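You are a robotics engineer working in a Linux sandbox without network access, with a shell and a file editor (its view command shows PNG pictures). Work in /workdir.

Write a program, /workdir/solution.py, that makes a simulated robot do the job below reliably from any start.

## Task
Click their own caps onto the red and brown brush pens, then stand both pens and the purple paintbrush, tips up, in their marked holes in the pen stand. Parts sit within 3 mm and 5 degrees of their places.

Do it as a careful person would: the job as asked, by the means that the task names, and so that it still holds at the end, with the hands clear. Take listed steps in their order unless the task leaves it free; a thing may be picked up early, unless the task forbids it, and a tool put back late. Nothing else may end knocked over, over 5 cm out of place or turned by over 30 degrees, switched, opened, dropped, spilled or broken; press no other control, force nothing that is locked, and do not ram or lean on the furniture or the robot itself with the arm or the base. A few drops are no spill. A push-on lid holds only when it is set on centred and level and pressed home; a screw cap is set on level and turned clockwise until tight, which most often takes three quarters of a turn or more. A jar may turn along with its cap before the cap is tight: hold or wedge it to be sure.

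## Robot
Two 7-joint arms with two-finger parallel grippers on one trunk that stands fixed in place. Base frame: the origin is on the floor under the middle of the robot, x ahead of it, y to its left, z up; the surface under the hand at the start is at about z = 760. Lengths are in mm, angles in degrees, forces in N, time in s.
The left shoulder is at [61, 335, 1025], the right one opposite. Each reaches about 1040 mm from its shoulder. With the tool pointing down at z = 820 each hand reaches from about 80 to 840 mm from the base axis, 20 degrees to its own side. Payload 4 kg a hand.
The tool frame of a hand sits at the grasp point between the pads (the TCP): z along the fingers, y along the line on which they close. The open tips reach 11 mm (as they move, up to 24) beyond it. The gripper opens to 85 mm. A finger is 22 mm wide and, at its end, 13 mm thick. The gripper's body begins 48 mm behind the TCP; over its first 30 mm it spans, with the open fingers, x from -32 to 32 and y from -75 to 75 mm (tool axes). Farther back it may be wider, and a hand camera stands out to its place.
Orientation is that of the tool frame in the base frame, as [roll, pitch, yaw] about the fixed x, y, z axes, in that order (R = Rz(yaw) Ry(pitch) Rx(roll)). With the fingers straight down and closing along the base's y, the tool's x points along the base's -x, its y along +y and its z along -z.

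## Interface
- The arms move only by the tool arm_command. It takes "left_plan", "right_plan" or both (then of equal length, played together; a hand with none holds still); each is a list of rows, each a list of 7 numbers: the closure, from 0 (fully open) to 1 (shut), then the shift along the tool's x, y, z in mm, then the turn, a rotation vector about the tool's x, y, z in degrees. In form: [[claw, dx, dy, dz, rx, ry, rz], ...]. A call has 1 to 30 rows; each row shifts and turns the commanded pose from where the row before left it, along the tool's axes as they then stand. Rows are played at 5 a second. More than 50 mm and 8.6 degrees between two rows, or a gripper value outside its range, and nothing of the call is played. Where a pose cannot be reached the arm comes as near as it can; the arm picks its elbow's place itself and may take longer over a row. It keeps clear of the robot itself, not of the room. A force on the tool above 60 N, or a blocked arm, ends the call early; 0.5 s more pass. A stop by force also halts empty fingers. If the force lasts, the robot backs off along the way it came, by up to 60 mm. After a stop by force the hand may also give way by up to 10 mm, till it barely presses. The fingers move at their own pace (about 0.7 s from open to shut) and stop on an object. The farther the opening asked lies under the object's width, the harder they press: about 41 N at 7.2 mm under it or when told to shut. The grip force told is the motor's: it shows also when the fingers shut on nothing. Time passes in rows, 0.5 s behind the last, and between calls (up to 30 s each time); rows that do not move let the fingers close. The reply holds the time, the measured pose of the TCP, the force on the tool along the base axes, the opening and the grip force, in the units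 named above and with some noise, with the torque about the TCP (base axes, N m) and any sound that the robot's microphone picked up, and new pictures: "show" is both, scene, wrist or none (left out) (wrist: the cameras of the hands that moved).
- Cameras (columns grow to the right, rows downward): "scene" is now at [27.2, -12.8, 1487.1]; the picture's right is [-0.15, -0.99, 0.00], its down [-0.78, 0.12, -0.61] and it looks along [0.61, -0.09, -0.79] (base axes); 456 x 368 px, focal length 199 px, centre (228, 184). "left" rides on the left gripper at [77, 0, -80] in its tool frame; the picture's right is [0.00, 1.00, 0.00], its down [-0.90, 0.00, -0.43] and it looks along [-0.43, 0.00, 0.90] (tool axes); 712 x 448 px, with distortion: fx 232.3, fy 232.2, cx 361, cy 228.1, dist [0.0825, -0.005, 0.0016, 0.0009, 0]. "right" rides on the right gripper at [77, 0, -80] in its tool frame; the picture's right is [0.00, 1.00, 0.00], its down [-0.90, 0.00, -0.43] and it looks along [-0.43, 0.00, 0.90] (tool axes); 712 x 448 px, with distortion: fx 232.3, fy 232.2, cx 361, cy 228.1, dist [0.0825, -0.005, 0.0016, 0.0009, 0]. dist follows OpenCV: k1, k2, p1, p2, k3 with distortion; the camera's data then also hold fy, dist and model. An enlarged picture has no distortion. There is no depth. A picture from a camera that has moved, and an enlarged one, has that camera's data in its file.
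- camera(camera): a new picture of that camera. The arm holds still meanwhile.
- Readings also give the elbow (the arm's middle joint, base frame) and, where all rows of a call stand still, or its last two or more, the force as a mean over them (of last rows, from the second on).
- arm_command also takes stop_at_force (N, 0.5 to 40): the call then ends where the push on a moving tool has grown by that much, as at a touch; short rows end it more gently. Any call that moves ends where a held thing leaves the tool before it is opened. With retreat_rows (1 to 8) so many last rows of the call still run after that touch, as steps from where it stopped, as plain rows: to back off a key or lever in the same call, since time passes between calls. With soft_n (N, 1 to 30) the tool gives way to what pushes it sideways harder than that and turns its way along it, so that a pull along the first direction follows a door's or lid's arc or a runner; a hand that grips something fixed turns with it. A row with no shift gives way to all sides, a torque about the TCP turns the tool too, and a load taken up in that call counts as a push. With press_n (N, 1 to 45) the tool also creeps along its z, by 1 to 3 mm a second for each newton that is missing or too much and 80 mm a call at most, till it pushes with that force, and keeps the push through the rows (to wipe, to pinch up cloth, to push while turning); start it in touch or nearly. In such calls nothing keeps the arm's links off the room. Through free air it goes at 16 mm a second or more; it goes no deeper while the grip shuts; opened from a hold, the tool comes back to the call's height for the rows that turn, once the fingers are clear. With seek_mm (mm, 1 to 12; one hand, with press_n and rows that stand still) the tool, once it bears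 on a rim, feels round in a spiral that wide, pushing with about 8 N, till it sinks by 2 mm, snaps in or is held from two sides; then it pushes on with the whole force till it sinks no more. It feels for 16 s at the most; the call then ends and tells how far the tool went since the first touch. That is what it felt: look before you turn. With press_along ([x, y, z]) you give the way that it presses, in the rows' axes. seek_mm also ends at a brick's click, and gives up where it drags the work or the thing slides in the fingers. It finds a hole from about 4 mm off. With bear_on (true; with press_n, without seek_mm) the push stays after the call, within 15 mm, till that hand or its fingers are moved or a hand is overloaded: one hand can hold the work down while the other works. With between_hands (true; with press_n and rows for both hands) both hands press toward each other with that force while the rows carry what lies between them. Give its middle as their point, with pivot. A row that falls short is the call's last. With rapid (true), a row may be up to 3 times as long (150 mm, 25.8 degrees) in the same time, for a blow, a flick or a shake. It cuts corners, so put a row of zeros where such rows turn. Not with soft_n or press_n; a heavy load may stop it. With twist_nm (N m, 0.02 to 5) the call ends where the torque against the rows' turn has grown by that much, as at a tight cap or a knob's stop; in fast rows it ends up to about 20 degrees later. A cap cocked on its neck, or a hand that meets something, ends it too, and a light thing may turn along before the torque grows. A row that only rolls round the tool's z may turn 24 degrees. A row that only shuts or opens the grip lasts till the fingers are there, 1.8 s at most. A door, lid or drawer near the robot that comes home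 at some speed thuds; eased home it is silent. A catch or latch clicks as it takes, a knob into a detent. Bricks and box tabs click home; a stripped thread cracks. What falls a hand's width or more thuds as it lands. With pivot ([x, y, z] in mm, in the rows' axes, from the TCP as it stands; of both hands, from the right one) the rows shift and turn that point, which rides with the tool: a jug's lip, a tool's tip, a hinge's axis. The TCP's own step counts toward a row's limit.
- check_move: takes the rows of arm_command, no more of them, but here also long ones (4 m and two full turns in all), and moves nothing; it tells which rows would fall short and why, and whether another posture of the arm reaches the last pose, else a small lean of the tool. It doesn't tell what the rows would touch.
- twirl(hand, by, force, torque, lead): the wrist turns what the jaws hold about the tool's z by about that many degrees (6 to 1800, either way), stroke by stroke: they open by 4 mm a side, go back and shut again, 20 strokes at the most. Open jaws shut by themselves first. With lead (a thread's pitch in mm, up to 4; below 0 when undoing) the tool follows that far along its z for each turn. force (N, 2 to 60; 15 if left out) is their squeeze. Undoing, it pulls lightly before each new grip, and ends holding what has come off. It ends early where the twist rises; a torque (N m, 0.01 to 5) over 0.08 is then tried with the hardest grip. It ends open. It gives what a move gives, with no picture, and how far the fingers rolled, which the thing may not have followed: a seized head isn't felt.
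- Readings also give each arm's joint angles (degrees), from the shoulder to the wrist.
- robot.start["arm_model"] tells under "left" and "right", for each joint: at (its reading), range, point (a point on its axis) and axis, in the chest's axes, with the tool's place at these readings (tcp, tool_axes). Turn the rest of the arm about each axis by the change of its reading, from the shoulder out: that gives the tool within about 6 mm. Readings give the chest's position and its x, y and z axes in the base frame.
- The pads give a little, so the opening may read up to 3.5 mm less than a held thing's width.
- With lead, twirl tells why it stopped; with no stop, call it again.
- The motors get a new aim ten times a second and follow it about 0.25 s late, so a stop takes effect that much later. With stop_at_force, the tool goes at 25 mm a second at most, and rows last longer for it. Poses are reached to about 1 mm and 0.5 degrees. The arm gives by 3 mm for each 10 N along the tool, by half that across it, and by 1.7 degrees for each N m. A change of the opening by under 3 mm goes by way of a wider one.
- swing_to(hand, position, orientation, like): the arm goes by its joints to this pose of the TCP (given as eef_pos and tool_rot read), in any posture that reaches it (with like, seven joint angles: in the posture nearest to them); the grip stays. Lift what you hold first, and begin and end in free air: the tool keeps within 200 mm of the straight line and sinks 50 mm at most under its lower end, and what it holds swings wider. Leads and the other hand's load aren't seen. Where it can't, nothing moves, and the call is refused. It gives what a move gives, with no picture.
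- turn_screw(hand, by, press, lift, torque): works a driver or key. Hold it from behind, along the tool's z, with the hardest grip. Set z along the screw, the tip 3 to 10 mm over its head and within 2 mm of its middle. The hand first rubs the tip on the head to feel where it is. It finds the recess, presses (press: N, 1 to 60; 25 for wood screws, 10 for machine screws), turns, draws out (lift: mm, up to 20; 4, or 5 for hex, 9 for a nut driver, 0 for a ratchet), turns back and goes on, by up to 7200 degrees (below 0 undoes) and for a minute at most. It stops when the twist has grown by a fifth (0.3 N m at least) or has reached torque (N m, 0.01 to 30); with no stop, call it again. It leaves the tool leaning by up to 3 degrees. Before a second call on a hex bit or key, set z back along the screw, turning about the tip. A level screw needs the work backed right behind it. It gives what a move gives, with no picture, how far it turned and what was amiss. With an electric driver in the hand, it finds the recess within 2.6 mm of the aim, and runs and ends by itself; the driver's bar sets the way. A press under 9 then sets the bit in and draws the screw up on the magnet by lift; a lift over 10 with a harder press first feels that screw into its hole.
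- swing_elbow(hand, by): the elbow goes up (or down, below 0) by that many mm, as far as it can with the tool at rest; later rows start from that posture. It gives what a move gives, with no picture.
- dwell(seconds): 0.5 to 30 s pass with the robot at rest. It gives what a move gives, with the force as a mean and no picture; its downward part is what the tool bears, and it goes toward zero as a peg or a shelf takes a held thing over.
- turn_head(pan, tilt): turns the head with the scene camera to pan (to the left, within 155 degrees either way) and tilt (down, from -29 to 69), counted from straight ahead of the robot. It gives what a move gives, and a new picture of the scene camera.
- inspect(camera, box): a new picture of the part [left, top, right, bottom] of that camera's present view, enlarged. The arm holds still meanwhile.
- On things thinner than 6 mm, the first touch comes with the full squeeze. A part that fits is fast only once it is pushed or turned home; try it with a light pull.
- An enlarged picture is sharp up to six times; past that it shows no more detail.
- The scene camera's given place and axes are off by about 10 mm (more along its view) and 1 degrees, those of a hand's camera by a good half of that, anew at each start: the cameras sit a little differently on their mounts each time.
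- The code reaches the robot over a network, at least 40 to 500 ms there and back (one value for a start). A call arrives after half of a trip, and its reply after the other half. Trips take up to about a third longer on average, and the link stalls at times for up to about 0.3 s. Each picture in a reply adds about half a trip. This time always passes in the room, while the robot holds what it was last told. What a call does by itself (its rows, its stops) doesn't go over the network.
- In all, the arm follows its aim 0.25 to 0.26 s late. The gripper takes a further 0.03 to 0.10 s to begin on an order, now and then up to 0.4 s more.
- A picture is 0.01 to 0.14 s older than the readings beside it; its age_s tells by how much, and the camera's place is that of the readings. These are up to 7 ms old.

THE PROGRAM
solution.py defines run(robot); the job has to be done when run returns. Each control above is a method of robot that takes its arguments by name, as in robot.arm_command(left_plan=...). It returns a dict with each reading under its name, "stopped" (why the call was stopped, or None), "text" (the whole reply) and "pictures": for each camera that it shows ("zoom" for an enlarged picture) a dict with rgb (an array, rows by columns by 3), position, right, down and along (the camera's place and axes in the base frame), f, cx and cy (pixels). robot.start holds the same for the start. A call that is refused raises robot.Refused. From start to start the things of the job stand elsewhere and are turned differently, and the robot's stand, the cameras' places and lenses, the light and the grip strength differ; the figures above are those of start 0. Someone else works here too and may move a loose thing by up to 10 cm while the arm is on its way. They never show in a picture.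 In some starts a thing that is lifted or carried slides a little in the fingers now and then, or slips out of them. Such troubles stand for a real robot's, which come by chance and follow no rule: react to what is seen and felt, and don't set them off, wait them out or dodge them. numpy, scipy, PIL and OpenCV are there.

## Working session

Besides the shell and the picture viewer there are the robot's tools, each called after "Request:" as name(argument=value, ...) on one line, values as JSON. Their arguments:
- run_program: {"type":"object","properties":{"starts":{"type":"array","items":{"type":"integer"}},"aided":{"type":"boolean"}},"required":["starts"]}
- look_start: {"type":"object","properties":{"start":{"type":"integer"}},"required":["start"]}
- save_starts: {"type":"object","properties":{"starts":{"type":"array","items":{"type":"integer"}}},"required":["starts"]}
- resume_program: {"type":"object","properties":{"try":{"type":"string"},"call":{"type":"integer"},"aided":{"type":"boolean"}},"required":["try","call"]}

Start 0 reads:
t: 0.0
left_eef_pos: [436.9, 143.0, 1086.7]
left_tool_rot: [-180.0, 0.0, -180.0]
left_wrist_force: [0.4, -0.4, -0.3]
left_torque: [0.03, 0.02, 0.02]
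left_finger_gap: 85.5
left_finger_force: 0.0
left_joint angles: [7.0, 17.0, -26.8, 80.8, 7.6, 84.0, 146.5]
left_elbow: [181.9, 319.0, 1427.1]
right_eef_pos: [413.8, -200.7, 1090.5]
right_tool_rot: [179.9, 0.1, -180.0]
right_wrist_force: [0.0, -0.4, 0.4]
right_torque: [-0.01, -0.03, 0.02]
right_finger_gap: 85.1
right_finger_force: 0.0
right_joint angles: [-27.4, 18.3, -64.3, 87.2, 16.5, 84.8, 142.7]
right_elbow: [169.8, -397.7, 1426.3]
chest position: [-0.0, -0.2, 1024.8]
chest axes: [[1.0, 0.0, 0.0], [0.0, 1.0, 0.0], [0.0, 0.0, 1.0]]
head pan, tilt: [-8.8, 52.2]
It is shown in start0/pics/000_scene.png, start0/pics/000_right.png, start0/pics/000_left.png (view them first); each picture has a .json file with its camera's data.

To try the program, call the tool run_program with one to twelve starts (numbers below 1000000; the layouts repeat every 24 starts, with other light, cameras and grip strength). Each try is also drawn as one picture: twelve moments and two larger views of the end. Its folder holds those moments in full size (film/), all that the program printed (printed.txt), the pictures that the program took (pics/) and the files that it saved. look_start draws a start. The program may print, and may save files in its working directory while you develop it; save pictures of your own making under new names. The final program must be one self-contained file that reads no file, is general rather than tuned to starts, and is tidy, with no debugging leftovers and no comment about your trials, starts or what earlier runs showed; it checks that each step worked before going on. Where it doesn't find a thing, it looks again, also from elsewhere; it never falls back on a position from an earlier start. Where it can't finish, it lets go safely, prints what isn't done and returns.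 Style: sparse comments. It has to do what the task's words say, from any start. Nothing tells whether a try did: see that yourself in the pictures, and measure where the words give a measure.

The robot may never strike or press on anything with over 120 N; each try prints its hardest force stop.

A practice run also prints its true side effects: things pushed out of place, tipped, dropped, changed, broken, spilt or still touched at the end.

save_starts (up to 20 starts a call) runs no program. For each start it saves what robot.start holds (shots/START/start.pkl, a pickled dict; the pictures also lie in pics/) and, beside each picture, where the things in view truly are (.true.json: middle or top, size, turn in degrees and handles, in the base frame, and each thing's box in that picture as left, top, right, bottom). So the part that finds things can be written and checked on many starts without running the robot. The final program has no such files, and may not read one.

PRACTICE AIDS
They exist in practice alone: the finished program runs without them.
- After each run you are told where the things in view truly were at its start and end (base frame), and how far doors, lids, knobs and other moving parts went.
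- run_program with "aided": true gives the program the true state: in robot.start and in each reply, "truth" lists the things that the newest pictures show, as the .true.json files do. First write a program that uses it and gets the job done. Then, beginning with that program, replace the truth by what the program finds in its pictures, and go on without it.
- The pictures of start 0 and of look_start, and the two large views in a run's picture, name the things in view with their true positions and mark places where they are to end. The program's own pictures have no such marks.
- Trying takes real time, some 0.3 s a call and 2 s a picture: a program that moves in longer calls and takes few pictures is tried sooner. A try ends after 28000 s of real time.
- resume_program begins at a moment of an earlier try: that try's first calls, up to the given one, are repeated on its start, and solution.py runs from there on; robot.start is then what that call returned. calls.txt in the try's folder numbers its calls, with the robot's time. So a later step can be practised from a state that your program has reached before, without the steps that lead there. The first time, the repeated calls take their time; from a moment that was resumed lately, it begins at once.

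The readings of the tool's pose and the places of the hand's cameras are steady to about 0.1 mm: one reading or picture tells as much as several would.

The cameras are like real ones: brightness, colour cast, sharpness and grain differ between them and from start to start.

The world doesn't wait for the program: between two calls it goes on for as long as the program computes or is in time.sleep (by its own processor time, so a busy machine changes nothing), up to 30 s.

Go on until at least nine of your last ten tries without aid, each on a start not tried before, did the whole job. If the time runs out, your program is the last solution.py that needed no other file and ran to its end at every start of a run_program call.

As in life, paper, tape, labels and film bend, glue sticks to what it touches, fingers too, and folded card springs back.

```bash
cd /workdir; ls -laR . | head -50; cat start0/pics/*.json; nproc; free -g; python3 -c "import cv2, scipy, numpy; print(cv2.__version__, scipy.__version__, numpy.__version__)"; pip list 2>/dev/null
```

```text
.:
total 16
drwxr-xr-x  4 agent agent 4096 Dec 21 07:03 .
drwxr-xr-x 22 root  root  4096 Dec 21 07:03 ..
drwxr-xr-x  2 agent agent 4096 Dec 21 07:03 pics
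drwxr-xr-x  3 agent agent 4096 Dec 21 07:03 start0

./pics:
total 8
drwxr-xr-x 2 agent agent 4096 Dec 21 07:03 .
drwxr-xr-x 4 agent agent 4096 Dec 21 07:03 ..

./start0:
total 12
drwxr-xr-x 3 agent agent 4096 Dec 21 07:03 .
drwxr-xr-x 4 agent agent 4096 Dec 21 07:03 ..
drwxr-xr-x 2 agent agent 4096 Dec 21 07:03 pics

./start0/pics:
total 1108
drwxr-xr-x 2 agent agent   4096 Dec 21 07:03 .
drwxr-xr-x 3 agent agent   4096 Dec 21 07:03 ..
-rw-r--r-- 1 agent agent    270 Jan  1  1970 000_left.json
-rw-r--r-- 1 agent agent 427727 Jan  1  1970 000_left.png
-rw-r--r-- 1 agent agent    271 Jan  1  1970 000_right.json
-rw-r--r-- 1 agent agent 419274 Jan  1  1970 000_right.png
-rw-r--r-- 1 agent agent    196 Jan  1  1970 000_scene.json
-rw-r--r-- 1 agent agent 259480 Jan  1  1970 000_scene.png
{"position": [360.3, 143.8, 1166.2], "right": [-0.0006, 1.0, 0.0008], "down": [0.9021, 0.0003, 0.4316], "along": [0.4316, 0.0011, -0.9021], "f": 232.3, "cx": 361.0, "cy": 228.1, "fy": 232.2, "dist": [0.0825, -0.005, 0.0016, 0.0009, 0], "model": "radial", "age_s": 0.076}{"position": [336.4, -201.1, 1169.8], "right": [-0.0001, 1.0, 0.0022], "down": [0.9019, -0.0009, 0.4318], "along": [0.4318, 0.002, -0.9019], "f": 232.3, "cx": 361.0, "cy": 228.1, "fy": 232.2, "dist": [0.0825, -0.005, 0.0016, 0.0009, 0], "model": "radial", "age_s": 0.095}{"position": [27.2, -12.8, 1487.1], "right": [-0.1522, -0.9883, 0.0], "down": [-0.7805, 0.1202, -0.6134], "along": [0.6063, -0.0934, -0.7897], "f": 198.9, "cx": 228.0, "cy": 184.0, "age_s": 0.078}2
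               total        used        free      shared  buff/cache   available
Mem:               3           0           3           0           0           3
Swap:              0           0           0
4.12.0 1.16.1 2.3.5
```

View /workdir/start0/pics/000_scene.png

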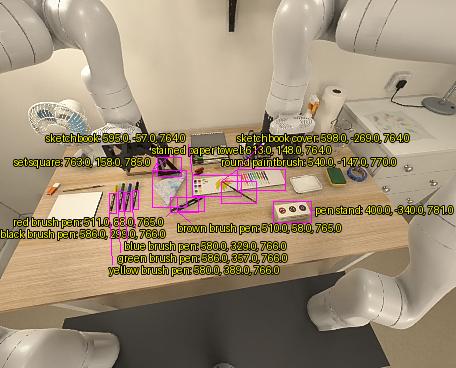

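View /workdir/start0/pics/000_right.png

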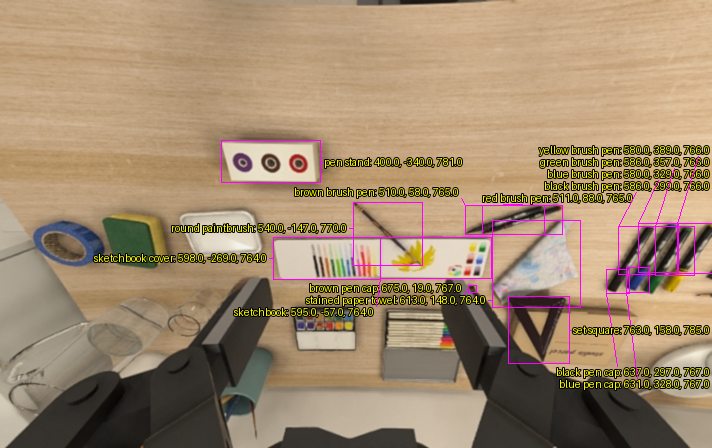

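View /workdir/start0/pics/000_left.png

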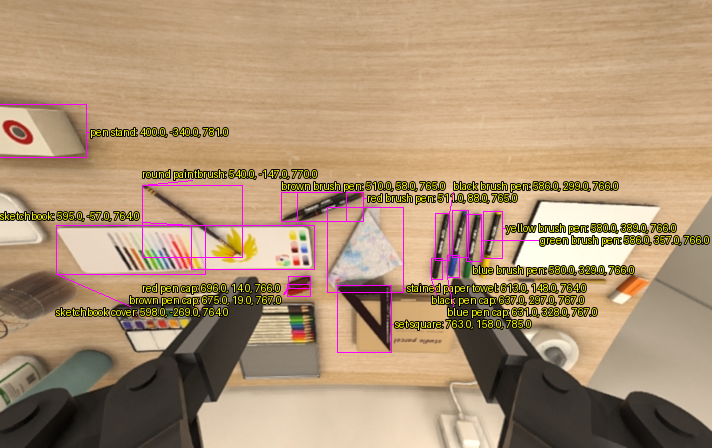

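Request:
save_starts(starts=[0,1,2,3,4,5,6,7,8,9,10,11,12,13,14,15,16,17,18,19])

```text
shots/0: start.pkl, pics/000_scene.true.json, pics/000_right.true.json, pics/000_left.true.json
shots/1: start.pkl, pics/000_scene.true.json, pics/000_right.true.json, pics/000_left.true.json
shots/2: start.pkl, pics/000_scene.true.json, pics/000_right.true.json, pics/000_left.true.json
shots/3: start.pkl, pics/000_scene.true.json, pics/000_right.true.json, pics/000_left.true.json
shots/4: start.pkl, pics/000_scene.true.json, pics/000_right.true.json, pics/000_left.true.json
shots/5: start.pkl, pics/000_scene.true.json, pics/000_right.true.json, pics/000_left.true.json
shots/6: start.pkl, pics/000_scene.true.json, pics/000_right.true.json, pics/000_left.true.json
shots/7: start.pkl, pics/000_scene.true.json, pics/000_right.true.json, pics/000_left.true.json
shots/8: start.pkl, pics/000_scene.true.json, pics/000_right.true.json, pics/000_left.true.json
shots/9: start.pkl, pics/000_scene.true.json, pics/000_right.true.json, pics/000_left.true.json
shots/10: start.pkl, pics/000_scene.true.json, pics/000_right.true.json, pics/000_left.true.json
shots/11: start.pkl, pics/000_scene.true.json, pics/000_right.true.json, pics/000_left.true.json
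shots/12: start.pkl, pics/000_scene.true.json, pics/000_right.true.json, pics/000_left.true.json
shots/13: start.pkl, pics/000_scene.true.json, pics/000_right.true.json, pics/000_left.true.json
shots/14: start.pkl, pics/000_scene.true.json, pics/000_right.true.json, pics/000_left.true.json
shots/15: start.pkl, pics/000_scene.true.json, pics/000_right.true.json, pics/000_left.true.json
shots/16: start.pkl, pics/000_scene.true.json, pics/000_right.true.json, pics/000_left.true.json
shots/17: start.pkl, pics/000_scene.true.json, pics/000_right.true.json, pics/000_left.true.json
shots/18: start.pkl, pics/000_scene.true.json, pics/000_right.true.json, pics/000_left.true.json
shots/19: start.pkl, pics/000_scene.true.json, pics/000_right.true.json, pics/000_left.true.json
```

Request:
look_start(start=1)

```text
t: 0.0
left_eef_pos: [475.4, 263.5, 1041.9]
left_tool_rot: [-180.0, 0.0, 180.0]
left_wrist_force: [-1.1, 0.2, -1.0]
left_torque: [0.0, 0.0, 0.0]
left_finger_gap: 85.1
left_finger_force: 0.1
left_joint angles: [-21.1, 21.2, -42.9, 87.2, 14.6, 77.3, 156.9]
left_elbow: [194.5, 390.2, 1419.2]
right_eef_pos: [508.3, -192.2, 1037.8]
right_tool_rot: [-180.0, 0.0, 180.0]
right_wrist_force: [-0.2, 0.4, 0.7]
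right_torque: [-0.02, 0.01, -0.02]
right_finger_gap: 85.4
right_finger_force: 0.0
right_joint angles: [-10.7, 29.2, -46.0, 78.3, 20.8, 81.0, 145.2]
right_elbow: [253.5, -374.9, 1393.8]
chest position: [0.0, -0.1, 1024.8]
chest axes: [[1.0, -0.0002, 0.0], [0.0002, 1.0, 0.0], [0.0, 0.0, 1.0]]
head pan, tilt: [1.6, 40.5]
pictures: runs/002_start1/pics/000_scene.png, runs/002_start1/pics/000_right.png, runs/002_start1/pics/000_left.png
```

Request:
save_starts(starts=[20,21,22,23])

```text
shots/20: start.pkl, pics/000_scene.true.json, pics/000_right.true.json, pics/000_left.true.json
shots/21: start.pkl, pics/000_scene.true.json, pics/000_right.true.json, pics/000_left.true.json
shots/22: start.pkl, pics/000_scene.true.json, pics/000_right.true.json, pics/000_left.true.json
shots/23: start.pkl, pics/000_scene.true.json, pics/000_right.true.json, pics/000_left.true.json
```

```bash
cd /workdir; ls shots/0 shots/0/pics; cat shots/0/pics/000_left.true.json; echo; cat shots/0/pics/000_right.true.json; python3 -c "
import pickle
d=pickle.load(open('shots/0/start.pkl','rb'))
for k,v in d.items():
    if k!='pictures': print(k,repr(v))
    else:
        for c,p in v.items(): print(c,{a:(b if a!='rgb' else b.shape) for a,b in p.items()})
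"
```

```text
shots/0:
pics
start.pkl

shots/0/pics:
000_left.json
000_left.png
000_left.true.json
000_right.json
000_right.png
000_right.true.json
000_scene.json
000_scene.png
000_scene.true.json
{"time_s": 0.0, "things": [{"name": "red brush pen", "centre": [511.0, 88.0, 765.0], "size": [11.0, 11.0, 131.0], "yaw": -156.0, "tilt": 90, "foot_top_z": [759.0, 772.0], "box": [297, 192, 363, 221]}, {"name": "brown brush pen", "centre": [510.0, 58.0, 765.0], "size": [11.0, 11.0, 131.0], "yaw": -156.0, "tilt": 90, "foot_top_z": [759.0, 772.0], "box": [281, 192, 346, 221]}, {"name": "round paintbrush", "centre": [540.0, -147.0, 770.0], "size": [8.0, 8.0, 187.0], "yaw": -70.0, "tilt": 85, "foot_top_z": [758.0, 782.0], "box": [142, 185, 242, 257]}, {"name": "red pen cap", "centre": [696.0, 14.0, 766.0], "size": [15.0, 13.0, 46.0], "yaw": 18.0, "tilt": 90, "foot_top_z": [758.0, 775.0], "box": [287, 284, 310, 296]}, {"name": "brown pen cap", "centre": [675.0, 19.0, 767.0], "size": [15.0, 13.0, 46.0], "yaw": 21.0, "tilt": 90, "foot_top_z": [757.0, 777.0], "box": [288, 276, 310, 288]}, {"name": "pen stand", "centre": [400.0, -340.0, 781.0], "size": [132.0, 56.0, 42.0], "yaw": -90.0, "tilt": 0, "foot_top_z": [760.0, 802.0], "box": [-38, 104, 86, 157]}, {"name": "stained paper towel", "centre": [613.0, 148.0, 764.0], "corners": [[712.0, 108.0, 763.0], [631.0, 232.0, 764.0], [509.0, 179.0, 763.0], [661.0, 77.0, 765.0]], "top_z": 775.0, "box": [327, 207, 403, 292]}, {"name": "sketchbook cover", "centre": [598.0, -269.0, 764.0], "handles": [[598.0, -371.0, 764.0]], "moves": "turns", "axis": [-1.0, -0.01, 0.0], "pivot": [596.0, -163.0, 768.0], "now": -0.0, "shut_open": [180.0, 0.0], "box": [56, 225, 205, 274]}, {"name": "black brush pen", "centre": [586.0, 299.0, 766.0], "size": [11.0, 11.0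, 131.0], "yaw": -94.0, "tilt": 89, "foot_top_z": [758.0, 773.0], "box": [435, 213, 449, 260]}, {"name": "blue brush pen", "centre": [580.0, 329.0, 766.0], "size": [11.0, 11.0, 131.0], "yaw": -94.0, "tilt": 89, "foot_top_z": [758.0, 773.0], "box": [452, 210, 468, 257]}, {"name": "sketchbook", "centre": [595.0, -57.0, 764.0], "size": [210.0, 92.0, 8.0], "yaw": -89.0, "tilt": 0, "foot_top_z": [760.0, 767.0], "box": [191, 225, 314, 269]}, {"name": "black pen cap", "centre": [637.0, 297.0, 767.0], "size": [15.0, 13.0, 46.0], "yaw": -94.0, "tilt": 89, "foot_top_z": [758.0, 776.0], "box": [431, 258, 442, 279]}, {"name": "green brush pen", "centre": [586.0, 357.0, 766.0], "size": [11.0, 11.0, 131.0], "yaw": -91.0, "tilt": 89, "foot_top_z": [758.0, 773.0], "box": [466, 214, 481, 261]}, {"name": "blue pen cap", "centre": [631.0, 328.0, 767.0], "size": [15.0, 13.0, 46.0], "yaw": -94.0, "tilt": 89, "foot_top_z": [758.0, 776.0], "box": [447, 255, 459, 277]}, {"name": "set square", "centre": [763.0, 158.0, 785.0], "size": [108.0, 186.0, 2.0], "yaw": -87.0, "tilt": 0, "foot_top_z": [783.0, 786.0], "box": [337, 285, 391, 352]}, {"name": "yellow brush pen", "centre": [580.0, 389.0, 766.0], "size": [11.0, 11.0, 131.0], "yaw": -92.0, "tilt": 89, "foot_top_z": [758.0, 773.0], "box": [483, 211, 502, 258]}]}
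{"time_s": 0.0, "things": [{"name": "red brush pen", "centre": [511.0, 88.0, 765.0], "size": [11.0, 11.0, 131.0], "yaw": -156.0, "tilt": 90, "foot_top_z": [759.0, 772.0], "box": [482, 205, 562, 234]}, {"name": "brown brush pen", "centre": [510.0, 58.0, 765.0], "size": [11.0, 11.0, 131.0], "yaw": -156.0, "tilt": 90, "foot_top_z": [759.0, 772.0], "box": [465, 205, 544, 234]}, {"name": "round paintbrush", "centre": [540.0, -147.0, 770.0], "size": [8.0, 8.0, 187.0], "yaw": -70.0, "tilt": 85, "foot_top_z": [758.0, 782.0], "box": [353, 202, 422, 265]}, {"name": "red pen cap", "centre": [696.0, 14.0, 766.0], "size": [15.0, 13.0, 46.0], "yaw": 18.0, "tilt": 90, "foot_top_z": [758.0, 775.0]}, {"name": "brown pen cap", "centre": [675.0, 19.0, 767.0], "size": [15.0, 13.0, 46.0], "yaw": 21.0, "tilt": 90, "foot_top_z": [757.0, 777.0], "box": [468, 285, 476, 292]}, {"name": "pen stand", "centre": [400.0, -340.0, 781.0], "size": [132.0, 56.0, 42.0], "yaw": -90.0, "tilt": 0, "foot_top_z": [760.0, 802.0], "box": [221, 140, 320, 182]}, {"name": "stained paper towel", "centre": [613.0, 148.0, 764.0], "corners": [[712.0, 108.0, 763.0], [631.0, 232.0, 764.0], [509.0, 179.0, 763.0], [661.0, 77.0, 765.0]], "top_z": 775.0, "box": [492, 220, 580, 307]}, {"name": "sketchbook cover", "centre": [598.0, -269.0, 764.0], "handles": [[598.0, -371.0, 764.0]], "moves": "turns", "axis": [-1.0, -0.01, 0.0], "pivot": [596.0, -163.0, 768.0], "now": -0.0, "shut_open": [180.0, 0.0], "box": [273, 237, 380, 279]}, {"name": "black brush pen", "centre": [586.0, 299.0, 766.0], "size": [11.0, 11.0, 131.0], "yaw": -94.0, "tilt": 89, "foot_top_z": [758.0, 773.0], "box": [618, 226, 655, 274]}, {"name": "blue brush pen", "centre": [580.0, 329.0, 766.0], "size": [11.0, 11.0, 131.0], "yaw": -94.0, "tilt": 89, "foot_top_z":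 [758.0, 773.0], "box": [638, 223, 678, 272]}, {"name": "sketchbook", "centre": [595.0, -57.0, 764.0], "size": [210.0, 92.0, 8.0], "yaw": -89.0, "tilt": 0, "foot_top_z": [760.0, 767.0], "box": [380, 237, 491, 278]}, {"name": "black pen cap", "centre": [637.0, 297.0, 767.0], "size": [15.0, 13.0, 46.0], "yaw": -94.0, "tilt": 89, "foot_top_z": [758.0, 776.0], "box": [606, 269, 629, 293]}, {"name": "green brush pen", "centre": [586.0, 357.0, 766.0], "size": [11.0, 11.0, 131.0], "yaw": -91.0, "tilt": 89, "foot_top_z": [758.0, 773.0], "box": [655, 226, 694, 275]}, {"name": "blue pen cap", "centre": [631.0, 328.0, 767.0], "size": [15.0, 13.0, 46.0], "yaw": -94.0, "tilt": 89, "foot_top_z": [758.0, 776.0], "box": [626, 267, 649, 292]}, {"name": "set square", "centre": [763.0, 158.0, 785.0], "size": [108.0, 186.0, 2.0], "yaw": -87.0, "tilt": 0, "foot_top_z": [783.0, 786.0], "box": [508, 296, 569, 363]}, {"name": "yellow brush pen", "centre": [580.0, 389.0, 766.0], "size": [11.0, 11.0, 131.0], "yaw": -92.0, "tilt": 89, "foot_top_z": [758.0, 773.0], "box": [677, 223, 720, 273]}]}stopped None
text 't: 0.0\nleft_eef_pos: [436.9, 143.0, 1086.7]\nleft_tool_rot: [-180.0, 0.0, -180.0]\nleft_wrist_force: [0.4, -0.4, -0.3]\nleft_torque: [0.03, 0.02, 0.02]\nleft_finger_gap: 85.5\nleft_finger_force: 0.0\nleft_joint angles: [7.0, 17.0, -26.8, 80.8, 7.6, 84.0, 146.5]\nleft_elbow: [181.9, 319.0, 1427.1]\nright_eef_pos: [413.8, -200.7, 1090.5]\nright_tool_rot: [179.9, 0.1, -180.0]\nright_wrist_force: [0.0, -0.4, 0.4]\nright_torque: [-0.01, -0.03, 0.02]\nright_finger_gap: 85.1\nright_finger_force: 0.0\nright_joint angles: [-27.4, 18.3, -64.3, 87.2, 16.5, 84.8, 142.7]\nright_elbow: [169.8, -397.7, 1426.3]\nchest position: [-0.0, -0.2, 1024.8]\nchest axes: [[1.0, 0.0, 0.0], [0.0, 1.0, 0.0], [0.0, 0.0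, 1.0]]\nhead pan, tilt: [-8.8, 52.2]'
t 0.0
left_eef_pos [436.9, 143.0, 1086.7]
left_tool_rot [-180.0, 0.0, -180.0]
left_wrist_force [0.4, -0.4, -0.3]
left_torque [0.03, 0.02, 0.02]
left_finger_gap 85.5
left_finger_force 0.0
left_joint angles [7.0, 17.0, -26.8, 80.8, 7.6, 84.0, 146.5]
left_elbow [181.9, 319.0, 1427.1]
right_eef_pos [413.8, -200.7, 1090.5]
right_tool_rot [179.9, 0.1, -180.0]
right_wrist_force [0.0, -0.4, 0.4]
right_torque [-0.01, -0.03, 0.02]
right_finger_gap 85.1
right_finger_force 0.0
right_joint angles [-27.4, 18.3, -64.3, 87.2, 16.5, 84.8, 142.7]
right_elbow [169.8, -397.7, 1426.3]
chest position [-0.0, -0.2, 1024.8]
chest axes [[1.0, 0.0, 0.0], [0.0, 1.0, 0.0], [0.0, 0.0, 1.0]]
head pan, tilt [-8.8, 52.2]
scene {'position': array([  27.2,  -12.8, 1487.1]), 'right': array([-0.1522, -0.9883,  0.    ]), 'down': array([-0.7805,  0.1202, -0.6134]), 'along': array([ 0.6063, -0.0934, -0.7897]), 'f': 198.9, 'cx': 228.0, 'cy': 184.0, 'age_s': 0.078, 'rgb': (368, 456, 3)}
right {'position': array([ 336.4, -201.1, 1169.8]), 'right': array([-1.0e-04,  1.0e+00,  2.2e-03]), 'down': array([ 9.019e-01, -9.000e-04,  4.318e-01]), 'along': array([ 0.4318,  0.002 , -0.9019]), 'f': 232.3, 'cx': 361.0, 'cy': 228.1, 'fy': 232.2, 'dist': array([ 0.0825, -0.005 ,  0.0016,  0.0009,  0.    ]), 'model': 'radial', 'age_s': 0.095, 'rgb': (448, 712, 3)}
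left {'position': array([ 360.3,  143.8, 1166.2]), 'right': array([-6.e-04,  1.e+00,  8.e-04]), 'down': array([9.021e-01, 3.000e-04, 4.316e-01]), 'along': array([ 0.4316,  0.0011, -0.9021]), 'f': 232.3, 'cx': 361.0, 'cy': 228.1, 'fy': 232.2, 'dist': array([ 0.0825, -0.005 ,  0.0016,  0.0009,  0.    ]), 'model': 'radial', 'age_s': 0.076, 'rgb': (448, 712, 3)}
arm_model {'left': {'at': [6.98, 16.96, -26.75, 80.8, 7.59, 83.98, 146.47], 'range': [[-175.0, 175.0], [-126.0, 126.0], [-175.0, 175.0], [2.0, 145.0], [-175.0, 175.0], [-117.0, 117.0], [-175.0, 175.0]], 'point': [[60.0, 330.0, -128.4], [60.7, 335.3, 0.0], [122.3, 334.2, 201.2], [179.8, 321.4, 403.3], [349.2, 201.6, 382.4], [437.0, 143.3, 371.4], [437.0, 143.1, 204.0]], 'axis': [[0.0, 0.0, -1.0], [0.1216, 0.9926, 0.0], [0.2895, -0.0355, 0.9565], [0.5359, 0.834, -0.1313], [0.8292, -0.5492, -0.1041], [0.5522, 0.8337, 0.0001], [0.0007, -0.0003, -1.0]], 'slides': [False, False, False, False, False, False, False], 'tcp': [437.1, 143.1, 61.9], 'tool_axes': [[-1.0, -0.0001, -0.0007], [-0.0001, 1.0, -0.0003], [0.0007, -0.0003, -1.0]]}, 'right': {'at': [-27.36, 18.26, -64.31, 87.2, 16.46, 84.77, 142.68], 'range': [[-175.0, 175.0], [-126.0, 126.0], [-175.0, 175.0], [2.0, 145.0], [-175.0, 175.0], [-117.0, 117.0], [-175.0, 175.0]], 'point': [[60.0, -330.0, -128.4], [57.5, -334.8, 0.0], [113.2, -370.7, 199.8], [168.1, -396.1, 401.4], [329.7, -265.3, 384.5], [413.5, -201.2, 375.1], [413.6, -200.9, 207.6]], 'axis': [[0.0, 0.0, 1.0], [0.4595, 0.8882, 0.0], [-0.2783, 0.144, -0.9496], [-0.5609, 0.7782, 0.2824], [-0.7923, -0.6035, 0.0893], [-0.6059, 0.7955, 0.0001], [-0.0013, -0.0012, 1.0]], 'slides': [False, False, False, False, False, False, False], 'tcp': [413.8, -200.8, 65.6], 'tool_axes': [[-1.0, 0.0004, -0.0013], [0.0004, 1.0, 0.0012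], [0.0013, 0.0012, -1.0]]}}
```

View /workdir/runs/002_start1/pics/000_right.png

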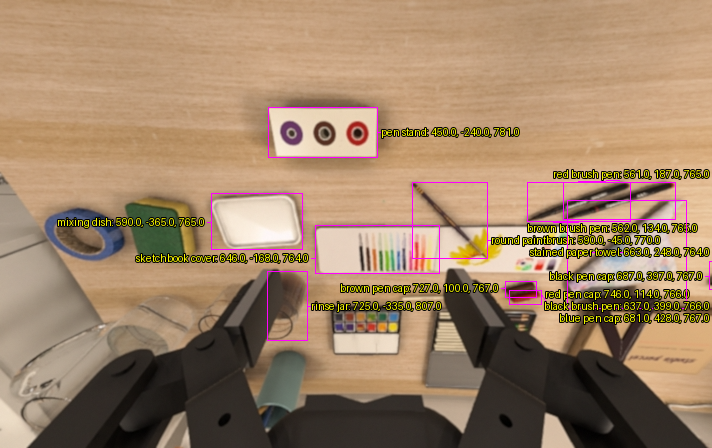

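```bash
cd /workdir; cat > tab.py <<'E'
import json,pickle,glob
names=set()
for s in range(24):
    T={}
    for c in ['scene','left','right']:
        for t in json.load(open(f'shots/{s}/pics/000_{c}.true.json'))['things']:
            T[t['name']]=t; names.add(t['name'])
    d=pickle.load(open(f'shots/{s}/start.pkl','rb'))
    print('---',s,d['left_eef_pos'],d['right_eef_pos'],d['head pan, tilt'], d['left_tool_rot'],d['right_tool_rot'], d['chest position'])
    for n in T:
        if ('pen' in n and not any(k in n for k in ['black','blue','green','yellow'])) or 'brush' in n and 'pen' not in n or n=='sketchbook':
            t=T[n]; print('   ',n,t['centre'],t.get('yaw'),t.get('tilt'),t.get('size'))
print(names)
E
python3 tab.py
```

```text
--- 0 [436.9, 143.0, 1086.7] [413.8, -200.7, 1090.5] [-8.8, 52.2] [-180.0, 0.0, -180.0] [179.9, 0.1, -180.0] [-0.0, -0.2, 1024.8]
    red brush pen [511.0, 88.0, 765.0] -156.0 90 [11.0, 11.0, 131.0]
    brown brush pen [510.0, 58.0, 765.0] -156.0 90 [11.0, 11.0, 131.0]
    round paintbrush [540.0, -147.0, 770.0] -70.0 85 [8.0, 8.0, 187.0]
    red pen cap [696.0, 14.0, 766.0] 18.0 90 [15.0, 13.0, 46.0]
    brown pen cap [675.0, 19.0, 767.0] 21.0 90 [15.0, 13.0, 46.0]
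    pen stand [400.0, -340.0, 781.0] -90.0 0 [132.0, 56.0, 42.0]
    sketchbook [595.0, -57.0, 764.0] -89.0 0 [210.0, 92.0, 8.0]
--- 1 [475.4, 263.5, 1041.9] [508.3, -192.2, 1037.8] [1.6, 40.5] [-180.0, 0.0, 180.0] [-180.0, 0.0, 180.0] [0.0, -0.1, 1024.8]
    red brush pen [561.0, 187.0, 765.0] -156.0 90 [11.0, 11.0, 131.0]
    brown brush pen [562.0, 134.0, 765.0] -154.0 90 [11.0, 11.0, 131.0]
    round paintbrush [590.0, -45.0, 770.0] -70.0 85 [8.0, 8.0, 187.0]
    red pen cap [746.0, 114.0, 766.0] 17.0 90 [15.0, 13.0, 46.0]
    brown pen cap [727.0, 100.0, 767.0] 23.0 90 [15.0, 13.0, 46.0]
    pen stand [450.0, -240.0, 781.0] -90.0 0 [132.0, 56.0, 42.0]
--- 2 [421.7, 183.7, 1118.6] [480.2, -255.1, 1042.8] [-7.1, 51.9] [180.0, 0.0, -180.0] [180.0, 0.0, 180.0] [-0.1, 0.0, 1024.8]
    red brush pen [511.0, 137.0, 765.0] -156.0 90 [11.0, 11.0, 131.0]
    brown brush pen [506.0, 111.0, 765.0] -157.0 90 [11.0, 11.0, 131.0]
    round paintbrush [544.0, -73.0, 770.0] -67.0 85 [8.0, 8.0, 187.0]
    red pen cap [696.0, 64.0, 766.0] 17.0 90 [15.0, 13.0, 46.0]
    brown pen cap [669.0, 70.0, 767.0] 21.0 90 [15.0, 13.0, 46.0]
    pen stand [400.0, -290.0, 781.0] -90.0 0 [132.0, 56.0, 42.0]
--- 3 [493.9, 226.5, 1011.8] [404.3, -218.9, 1090.7] [-0.1, 53.0] [-180.0, 0.0, 180.0] [180.0, 0.0, 180.0] [-0.1, 0.0, 1024.6]
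    red brush pen [511.0, 137.0, 765.0] -156.0 90 [11.0, 11.0, 131.0]
    brown brush pen [512.0, 84.0, 765.0] -153.0 90 [11.0, 11.0, 131.0]
    round paintbrush [545.0, -67.0, 770.0] -69.0 85 [8.0, 8.0, 187.0]
    red pen cap [696.0, 64.0, 766.0] 17.0 90 [15.0, 13.0, 46.0]
    brown pen cap [677.0, 54.0, 767.0] 25.0 90 [15.0, 13.0, 46.0]
    pen stand [400.0, -290.0, 781.0] -90.0 0 [132.0, 56.0, 42.0]
    sketchbook [599.0, 22.0, 764.0] -89.0 0 [210.0, 92.0, 8.0]
--- 4 [408.9, 210.1, 1080.9] [502.7, -206.2, 1055.8] [4.4, 53.5] [179.9, 0.1, 180.0] [180.0, 0.0, 180.0] [-0.0, -0.0, 1024.9]
    red brush pen [511.0, 187.0, 765.0] -156.0 90 [11.0, 11.0, 131.0]
    brown brush pen [503.0, 140.0, 765.0] -149.0 90 [11.0, 11.0, 131.0]
    round paintbrush [544.0, -23.0, 770.0] -67.0 85 [8.0, 8.0, 187.0]
    red pen cap [696.0, 114.0, 766.0] 17.0 90 [15.0, 13.0, 46.0]
    brown pen cap [671.0, 123.0, 767.0] 29.0 90 [15.0, 13.0, 46.0]
    pen stand [400.0, -240.0, 781.0] -90.0 0 [132.0, 56.0, 42.0]
--- 5 [433.0, 154.6, 1058.0] [421.2, -184.5, 1082.4] [1.0, 45.0] [-180.0, 0.0, 180.0] [180.0, 0.0, -180.0] [0.0, -0.0, 1024.7]
    red brush pen [561.0, 137.0, 765.0] -156.0 90 [11.0, 11.0, 131.0]
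    brown brush pen [556.0, 96.0, 765.0] -156.0 90 [11.0, 11.0, 131.0]
    round paintbrush [594.0, -73.0, 770.0] -67.0 85 [8.0, 8.0, 187.0]
    red pen cap [746.0, 64.0, 766.0] 17.0 90 [15.0, 13.0, 46.0]
    brown pen cap [720.0, 57.0, 767.0] 21.0 90 [15.0, 13.0, 46.0]
    pen stand [450.0, -290.0, 781.0] -90.0 0 [132.0, 56.0, 42.0]
    sketchbook [645.0, 18.0, 764.0] -87.0 0 [210.0, 92.0, 8.0]
--- 6 [455.2, 431.1, 1084.8] [375.6, -21.0, 1105.5] [3.5, 52.4] [180.0, 0.0, 180.0] [180.0, 0.0, 180.0] [0.2, -0.0, 1024.7]
    red brush pen [511.0, 287.0, 765.0] -156.0 90 [11.0, 11.0, 131.0]
    brown brush pen [512.0, 234.0, 765.0] -153.0 90 [11.0, 11.0, 131.0]
    round paintbrush [540.0, 80.0, 770.0] -71.0 85 [8.0, 8.0, 187.0]
    red pen cap [696.0, 214.0, 766.0] 17.0 90 [15.0, 13.0, 46.0]
    brown pen cap [677.0, 204.0, 767.0] 25.0 90 [15.0, 13.0, 46.0]
    pen stand [400.0, -140.0, 781.0] -90.0 0 [132.0, 56.0, 42.0]
--- 7 [433.4, 153.7, 1050.1] [453.3, -300.2, 1049.2] [-5.3, 44.5] [-180.0, 0.0, -180.0] [-180.0, 0.0, 179.9] [-0.1, 0.1, 1024.8]
    red brush pen [511.0, 87.0, 765.0] -156.0 90 [11.0, 11.0, 131.0]
    brown brush pen [509.0, 36.0, 765.0] -153.0 90 [11.0, 11.0, 131.0]
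    round paintbrush [544.0, -123.0, 770.0] -67.0 85 [8.0, 8.0, 187.0]
    red pen cap [696.0, 14.0, 766.0] 17.0 90 [15.0, 13.0, 46.0]
    brown pen cap [674.0, 5.0, 767.0] 24.0 90 [15.0, 13.0, 46.0]
    pen stand [400.0, -340.0, 781.0] -90.0 0 [132.0, 56.0, 42.0]
    sketchbook [595.0, -32.0, 764.0] -87.0 0 [210.0, 92.0, 8.0]
--- 8 [447.9, 307.4, 1111.5] [372.9, -46.5, 1102.7] [13.4, 53.7] [179.9, 0.0, -180.0] [179.9, 0.0, 179.9] [-0.2, 0.1, 1024.6]
    red brush pen [511.0, 287.0, 765.0] -156.0 90 [11.0, 11.0, 131.0]
    brown brush pen [512.0, 234.0, 765.0] -153.0 90 [11.0, 11.0, 131.0]
    round paintbrush [544.0, 77.0, 770.0] -67.0 85 [8.0, 8.0, 187.0]
    red pen cap [696.0, 214.0, 766.0] 17.0 90 [15.0, 13.0, 46.0]
    brown pen cap [677.0, 204.0, 767.0] 25.0 90 [15.0, 13.0, 46.0]
    pen stand [400.0, -140.0, 781.0] -90.0 0 [132.0, 56.0, 42.0]
    sketchbook [595.0, 168.0, 764.0] -87.0 0 [210.0, 92.0, 8.0]
--- 9 [440.5, 318.7, 1091.7] [435.2, -147.9, 1089.4] [0.9, 61.1] [180.0, 0.1, 180.0] [-180.0, 0.0, 180.0] [0.1, -0.1, 1025.1]
    red brush pen [511.0, 238.0, 765.0] -156.0 90 [11.0, 11.0, 131.0]
    brown brush pen [511.0, 184.0, 765.0] -153.0 90 [11.0, 11.0, 131.0]
    round paintbrush [544.0, 27.0, 770.0] -67.0 85 [8.0, 8.0, 187.0]
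    red pen cap [696.0, 164.0, 766.0] 18.0 90 [15.0, 13.0, 46.0]
    brown pen cap [677.0, 155.0, 767.0] 25.0 90 [15.0, 13.0, 46.0]
    pen stand [400.0, -190.0, 781.0] -90.0 0 [132.0, 56.0, 42.0]
    sketchbook [595.0, 119.0, 764.0] -87.0 0 [210.0, 92.0, 8.0]
--- 10 [428.4, 167.1, 1109.2] [429.1, -166.1, 1102.4] [1.2, 58.9] [180.0, 0.0, -180.0] [180.0, 0.0, -180.0] [-0.1, -0.2, 1024.9]
    red brush pen [561.0, 138.0, 765.0] -156.0 90 [11.0, 11.0, 131.0]
    brown brush pen [561.0, 84.0, 765.0] -153.0 90 [11.0, 11.0, 131.0]
    round paintbrush [594.0, -73.0, 770.0] -67.0 85 [8.0, 8.0, 187.0]
    red pen cap [746.0, 64.0, 766.0] 18.0 90 [15.0, 13.0, 46.0]
    brown pen cap [727.0, 55.0, 767.0] 25.0 90 [15.0, 13.0, 46.0]
    pen stand [450.0, -290.0, 781.0] -90.0 0 [132.0, 56.0, 42.0]
    sketchbook [645.0, 19.0, 764.0] -87.0 0 [210.0, 92.0, 8.0]
--- 11 [425.7, 173.7, 1075.3] [440.2, -133.1, 1050.2] [-1.6, 52.5] [-180.0, 0.0, -180.0] [180.0, 0.0, 180.0] [-0.1, 0.2, 1024.8]
    red brush pen [511.0, 187.0, 765.0] -156.0 90 [11.0, 11.0, 131.0]
    brown brush pen [512.0, 134.0, 765.0] -153.0 90 [11.0, 11.0, 131.0]
    round paintbrush [544.0, -23.0, 770.0] -67.0 85 [8.0, 8.0, 187.0]
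    red pen cap [696.0, 114.0, 766.0] 17.0 90 [15.0, 13.0, 46.0]
    brown pen cap [677.0, 104.0, 767.0] 25.0 90 [15.0, 13.0, 46.0]
    pen stand [400.0, -240.0, 781.0] -90.0 0 [132.0, 56.0, 42.0]
    sketchbook [595.0, 68.0, 764.0] -87.0 0 [210.0, 92.0, 8.0]
    ochre ink pencil [703.0, -27.0, 764.0] 3.0 90 [8.0, 8.0, 175.0]
--- 12 [431.4, 159.7, 1095.6] [435.9, -145.9, 1065.4] [-4.2, 51.9] [-179.9, 0.1, -180.0] [180.0, 0.0, 180.0] [0.1, -0.1, 1024.9]
    red brush pen [511.0, 137.0, 765.0] -156.0 90 [11.0, 11.0, 131.0]
    brown brush pen [512.0, 84.0, 765.0] -153.0 90 [11.0, 11.0, 131.0]
    round paintbrush [544.0, -73.0, 770.0] -67.0 85 [8.0, 8.0, 187.0]
    red pen cap [696.0, 64.0, 766.0] 17.0 90 [15.0, 13.0, 46.0]
    brown pen cap [677.0, 54.0, 767.0] 25.0 90 [15.0, 13.0, 46.0]
    pen stand [400.0, -290.0, 781.0] -90.0 0 [132.0, 56.0, 42.0]
    sketchbook [595.0, 18.0, 764.0] -87.0 0 [210.0, 92.0, 8.0]
    ochre ink pencil [703.0, -77.0, 764.0] 3.0 90 [8.0, 8.0, 175.0]
--- 13 [441.2, 129.8, 1075.4] [485.2, -245.6, 1077.1] [-13.9, 53.6] [180.0, 0.0, 180.0] [180.0, 0.1, -180.0] [-0.0, 0.1, 1024.8]
    red brush pen [511.0, 87.0, 765.0] -156.0 90 [11.0, 11.0, 131.0]
    brown brush pen [511.0, 34.0, 765.0] -153.0 90 [11.0, 11.0, 131.0]
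    round paintbrush [544.0, -123.0, 770.0] -67.0 85 [8.0, 8.0, 187.0]
    red pen cap [696.0, 14.0, 766.0] 17.0 90 [15.0, 13.0, 46.0]
    brown pen cap [677.0, 4.0, 767.0] 25.0 90 [15.0, 13.0, 46.0]
    pen stand [400.0, -340.0, 781.0] -90.0 0 [132.0, 56.0, 42.0]
    sketchbook [595.0, -32.0, 764.0] -87.0 0 [210.0, 92.0, 8.0]
    ochre ink pencil [703.0, -127.0, 764.0] 3.0 90 [8.0, 8.0, 175.0]
--- 14 [489.7, 316.0, 1057.8] [454.7, -69.0, 1106.3] [13.3, 52.6] [-180.0, 0.0, -180.0] [-180.0, 0.0, -180.0] [-0.0, -0.1, 1024.6]
    red brush pen [511.0, 287.0, 765.0] -156.0 90 [11.0, 11.0, 131.0]
    brown brush pen [512.0, 234.0, 765.0] -153.0 90 [11.0, 11.0, 131.0]
    round paintbrush [544.0, 77.0, 770.0] -67.0 85 [8.0, 8.0, 187.0]
    red pen cap [696.0, 214.0, 766.0] 17.0 90 [15.0, 13.0, 46.0]
    brown pen cap [677.0, 204.0, 767.0] 25.0 90 [15.0, 13.0, 46.0]
    pen stand [400.0, -140.0, 781.0] -90.0 0 [132.0, 56.0, 42.0]
    sketchbook [595.0, 168.0, 764.0] -87.0 0 [210.0, 92.0, 8.0]
--- 15 [456.9, 294.9, 1114.0] [372.7, -50.5, 1033.0] [2.2, 51.6] [180.0, 0.1, -180.0] [-180.0, 0.0, 180.0] [0.1, 0.1, 1024.6]
    red brush pen [511.0, 238.0, 765.0] -156.0 90 [11.0, 11.0, 131.0]
    brown brush pen [511.0, 184.0, 765.0] -153.0 90 [11.0, 11.0, 131.0]
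    round paintbrush [544.0, 27.0, 770.0] -67.0 85 [8.0, 8.0, 187.0]
    red pen cap [696.0, 164.0, 766.0] 18.0 90 [15.0, 13.0, 46.0]
    brown pen cap [677.0, 155.0, 767.0] 25.0 90 [15.0, 13.0, 46.0]
    pen stand [400.0, -190.0, 781.0] -90.0 0 [132.0, 56.0, 42.0]
    sketchbook [595.0, 119.0, 764.0] -87.0 0 [210.0, 92.0, 8.0]
    ochre ink pencil [703.0, 23.0, 764.0] 3.0 90 [8.0, 8.0, 175.0]
--- 16 [432.7, 155.7, 1103.6] [487.0, -241.4, 1059.9] [-2.6, 38.6] [-180.0, 0.0, 180.0] [-180.0, 0.0, 179.9] [0.0, 0.1, 1024.6]
    red brush pen [561.0, 137.0, 765.0] -156.0 90 [11.0, 11.0, 131.0]
    brown brush pen [562.0, 84.0, 765.0] -153.0 90 [11.0, 11.0, 131.0]
    round paintbrush [594.0, -73.0, 770.0] -67.0 85 [8.0, 8.0, 187.0]
    red pen cap [746.0, 64.0, 766.0] 17.0 90 [15.0, 13.0, 46.0]
    brown pen cap [727.0, 54.0, 767.0] 25.0 90 [15.0, 13.0, 46.0]
    pen stand [450.0, -290.0, 781.0] -90.0 0 [132.0, 56.0, 42.0]
    sketchbook [645.0, 18.0, 764.0] -87.0 0 [210.0, 92.0, 8.0]
--- 17 [467.9, 276.2, 1037.8] [447.4, -105.7, 1072.1] [-4.6, 52.5] [180.0, 0.0, -180.0] [-180.0, 0.0, 180.0] [0.0, 0.1, 1024.9]
    red brush pen [511.0, 187.0, 765.0] -156.0 90 [11.0, 11.0, 131.0]
    brown brush pen [512.0, 134.0, 765.0] -153.0 90 [11.0, 11.0, 131.0]
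    round paintbrush [544.0, -23.0, 770.0] -67.0 85 [8.0, 8.0, 187.0]
    red pen cap [696.0, 114.0, 766.0] 17.0 90 [15.0, 13.0, 46.0]
    brown pen cap [677.0, 104.0, 767.0] 25.0 90 [15.0, 13.0, 46.0]
    pen stand [400.0, -240.0, 781.0] -90.0 0 [132.0, 56.0, 42.0]
    sketchbook [595.0, 68.0, 764.0] -87.0 0 [210.0, 92.0, 8.0]
--- 18 [432.7, 155.8, 1079.7] [476.2, -262.3, 1053.0] [-3.7, 51.8] [-180.0, 0.0, -180.0] [180.0, 0.0, 179.9] [0.0, -0.0, 1024.8]
    red brush pen [511.0, 137.0, 765.0] -156.0 90 [11.0, 11.0, 131.0]
    brown brush pen [512.0, 84.0, 765.0] -153.0 90 [11.0, 11.0, 131.0]
    round paintbrush [544.0, -73.0, 770.0] -67.0 85 [8.0, 8.0, 187.0]
    red pen cap [696.0, 64.0, 766.0] 17.0 90 [15.0, 13.0, 46.0]
    brown pen cap [677.0, 54.0, 767.0] 25.0 90 [15.0, 13.0, 46.0]
    pen stand [400.0, -290.0, 781.0] -90.0 0 [132.0, 56.0, 42.0]
    sketchbook [595.0, 18.0, 764.0] -87.0 0 [210.0, 92.0, 8.0]
--- 19 [445.6, 112.9, 1107.0] [423.0, -180.5, 1118.6] [-8.3, 52.2] [-180.0, 0.0, 180.0] [180.0, 0.0, 180.0] [0.1, 0.1, 1024.6]
    red brush pen [511.0, 87.0, 765.0] -156.0 90 [11.0, 11.0, 131.0]
    brown brush pen [511.0, 34.0, 765.0] -153.0 90 [11.0, 11.0, 131.0]
    round paintbrush [544.0, -123.0, 770.0] -67.0 85 [8.0, 8.0, 187.0]
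    red pen cap [696.0, 14.0, 766.0] 17.0 90 [15.0, 13.0, 46.0]
    brown pen cap [677.0, 4.0, 767.0] 25.0 90 [15.0, 13.0, 46.0]
    pen stand [400.0, -340.0, 781.0] -90.0 0 [132.0, 56.0, 42.0]
    sketchbook [595.0, -32.0, 764.0] -87.0 0 [210.0, 92.0, 8.0]
--- 20 [419.8, 187.2, 1101.4] [512.2, -181.4, 1045.6] [-1.8, 51.8] [-180.0, 0.0, 180.0] [180.0, 0.0, 180.0] [0.1, -0.2, 1024.8]
    red brush pen [511.0, 138.0, 765.0] -156.0 90 [11.0, 11.0, 131.0]
    brown brush pen [511.0, 84.0, 765.0] -153.0 90 [11.0, 11.0, 131.0]
    round paintbrush [544.0, -73.0, 770.0] -67.0 85 [8.0, 8.0, 187.0]
    red pen cap [696.0, 64.0, 766.0] 18.0 90 [15.0, 13.0, 46.0]
    brown pen cap [677.0, 55.0, 767.0] 25.0 90 [15.0, 13.0, 46.0]
    pen stand [400.0, -290.0, 781.0] -90.0 0 [132.0, 56.0, 42.0]
    ochre ink pencil [703.0, -77.0, 764.0] 3.0 90 [8.0, 8.0, 175.0]
    sketchbook [595.0, 19.0, 764.0] -87.0 0 [210.0, 92.0, 8.0]
--- 21 [516.2, 169.7, 1016.8] [470.4, -272.0, 1063.2] [-13.2, 53.8] [180.0, 0.0, -180.0] [-180.0, 0.0, -180.0] [0.1, -0.0, 1024.9]
    red brush pen [511.0, 87.0, 765.0] -156.0 90 [11.0, 11.0, 131.0]
    brown brush pen [511.0, 34.0, 765.0] -153.0 90 [11.0, 11.0, 131.0]
    round paintbrush [544.0, -123.0, 770.0] -67.0 85 [8.0, 8.0, 187.0]
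    red pen cap [696.0, 14.0, 766.0] 17.0 90 [15.0, 13.0, 46.0]
    brown pen cap [677.0, 4.0, 767.0] 25.0 90 [15.0, 13.0, 46.0]
    pen stand [400.0, -340.0, 781.0] -90.0 0 [132.0, 56.0, 42.0]
    sketchbook [595.0, -32.0, 764.0] -87.0 0 [210.0, 92.0, 8.0]
--- 22 [430.1, 163.0, 1070.0] [467.2, -277.8, 1044.9] [-6.3, 50.0] [-180.0, 0.0, 180.0] [180.0, 0.0, 179.9] [0.0, 0.0, 1024.7]
    red brush pen [511.0, 87.0, 765.0] -156.0 90 [11.0, 11.0, 131.0]
    brown brush pen [511.0, 34.0, 765.0] -153.0 90 [11.0, 11.0, 131.0]
    round paintbrush [544.0, -123.0, 770.0] -67.0 85 [8.0, 8.0, 187.0]
    red pen cap [696.0, 14.0, 766.0] 17.0 90 [15.0, 13.0, 46.0]
    brown pen cap [677.0, 4.0, 767.0] 25.0 90 [15.0, 13.0, 46.0]
    pen stand [400.0, -340.0, 781.0] -90.0 0 [132.0, 56.0, 42.0]
--- 23 [431.6, 158.6, 1116.1] [411.5, -205.2, 1120.4] [-15.6, 63.3] [-180.0, 0.0, -180.0] [180.0, 0.0, 180.0] [-0.0, -0.1, 1024.8]
    red brush pen [511.0, 87.0, 765.0] -156.0 90 [11.0, 11.0, 131.0]
    brown brush pen [511.0, 34.0, 765.0] -153.0 90 [11.0, 11.0, 131.0]
    round paintbrush [544.0, -123.0, 770.0] -67.0 85 [8.0, 8.0, 187.0]
    red pen cap [696.0, 14.0, 766.0] 17.0 90 [15.0, 13.0, 46.0]
    brown pen cap [677.0, 4.0, 767.0] 25.0 90 [15.0, 13.0, 46.0]
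    pen stand [400.0, -340.0, 781.0] -90.0 0 [132.0, 56.0, 42.0]
    sketchbook [595.0, -32.0, 764.0] -87.0 0 [210.0, 92.0, 8.0]
{'yellow pen cap', 'green brush pen', 'sienna paint cake', 'yellow brush pen', 'ochre paint cake', 'brown brush pen', 'brown pen cap', 'grey paint cake', 'red brush pen', 'black brush pen', 'sky paint cake', 'sketchbook', 'black pen cap', 'green pen cap', 'mixing dish', 'round paintbrush', 'ochre ink pencil', 'sketchbook cover', 'rinse jar', 'emerald paint cake', 'blue brush pen', 'pen stand', 'stained paper towel', 'red pen cap', 'green paint cake', 'set square', 'paint box', 'blue pen cap'}
```

```bash
cd /workdir; cat > solution.py <<'E'
import numpy as np, pickle
from scipy.spatial.transform import Rotation as Rot
def pose(r,h):
    return np.array(r[h+'_eef_pos'],float), Rot.from_euler('xyz',r[h+'_tool_rot'],degrees=True).as_matrix()
def rows(p0,R0,p1,R1,c):
    rv=Rot.from_matrix(R0.T@R1).as_rotvec()
    n=int(max(1,np.ceil(np.linalg.norm(p1-p0)/40),np.ceil(np.degrees(np.linalg.norm(rv))/8)))
    out=[];R=R0
    for i in range(n):
        out.append([c,*(R.T@(p1-p0)/n),*np.degrees(rv/n)]); R=R@Rot.from_rotvec(rv/n).as_matrix()
    return [[float(x) for x in r] for r in out]
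def run(robot):
    r=robot.start
    print(r.get('truth'))
    D=np.diag([-1.,1,-1])
    def go(h,p,R,c=0):
        nonlocal r
        p0,R0=pose(r,h)
        r=robot.arm_command(**{h+'_plan':rows(p0,R0,np.array(p,float),R,c)},show='wrist')
        print(r['text'])
    go('left',[520,75,850],D)
    robot.inspect(camera='left',box=[240,120,480,330])
    go('left',[690,15,850],D)
    robot.inspect(camera='left',box=[280,160,440,290])
    go('left',[450,250,1000],D)
    go('right',[540,-147,860],D)
    robot.inspect(camera='right',box=[200,100,520,330])
    go('right',[400,-340,880],D)
    z=robot.inspect(camera='right',box=[200,100,520,330])
    print(z['text'], {k:v for k,v in z['pictures']['zoom'].items() if k!='rgb'}, z['pictures']['zoom']['rgb'].shape)
    print(z.keys())
    go('right',[400,-340,880],D,1)
    z=robot.inspect(camera='scene',box=[130,130,330,240])
E
```

```text
(no output)
```

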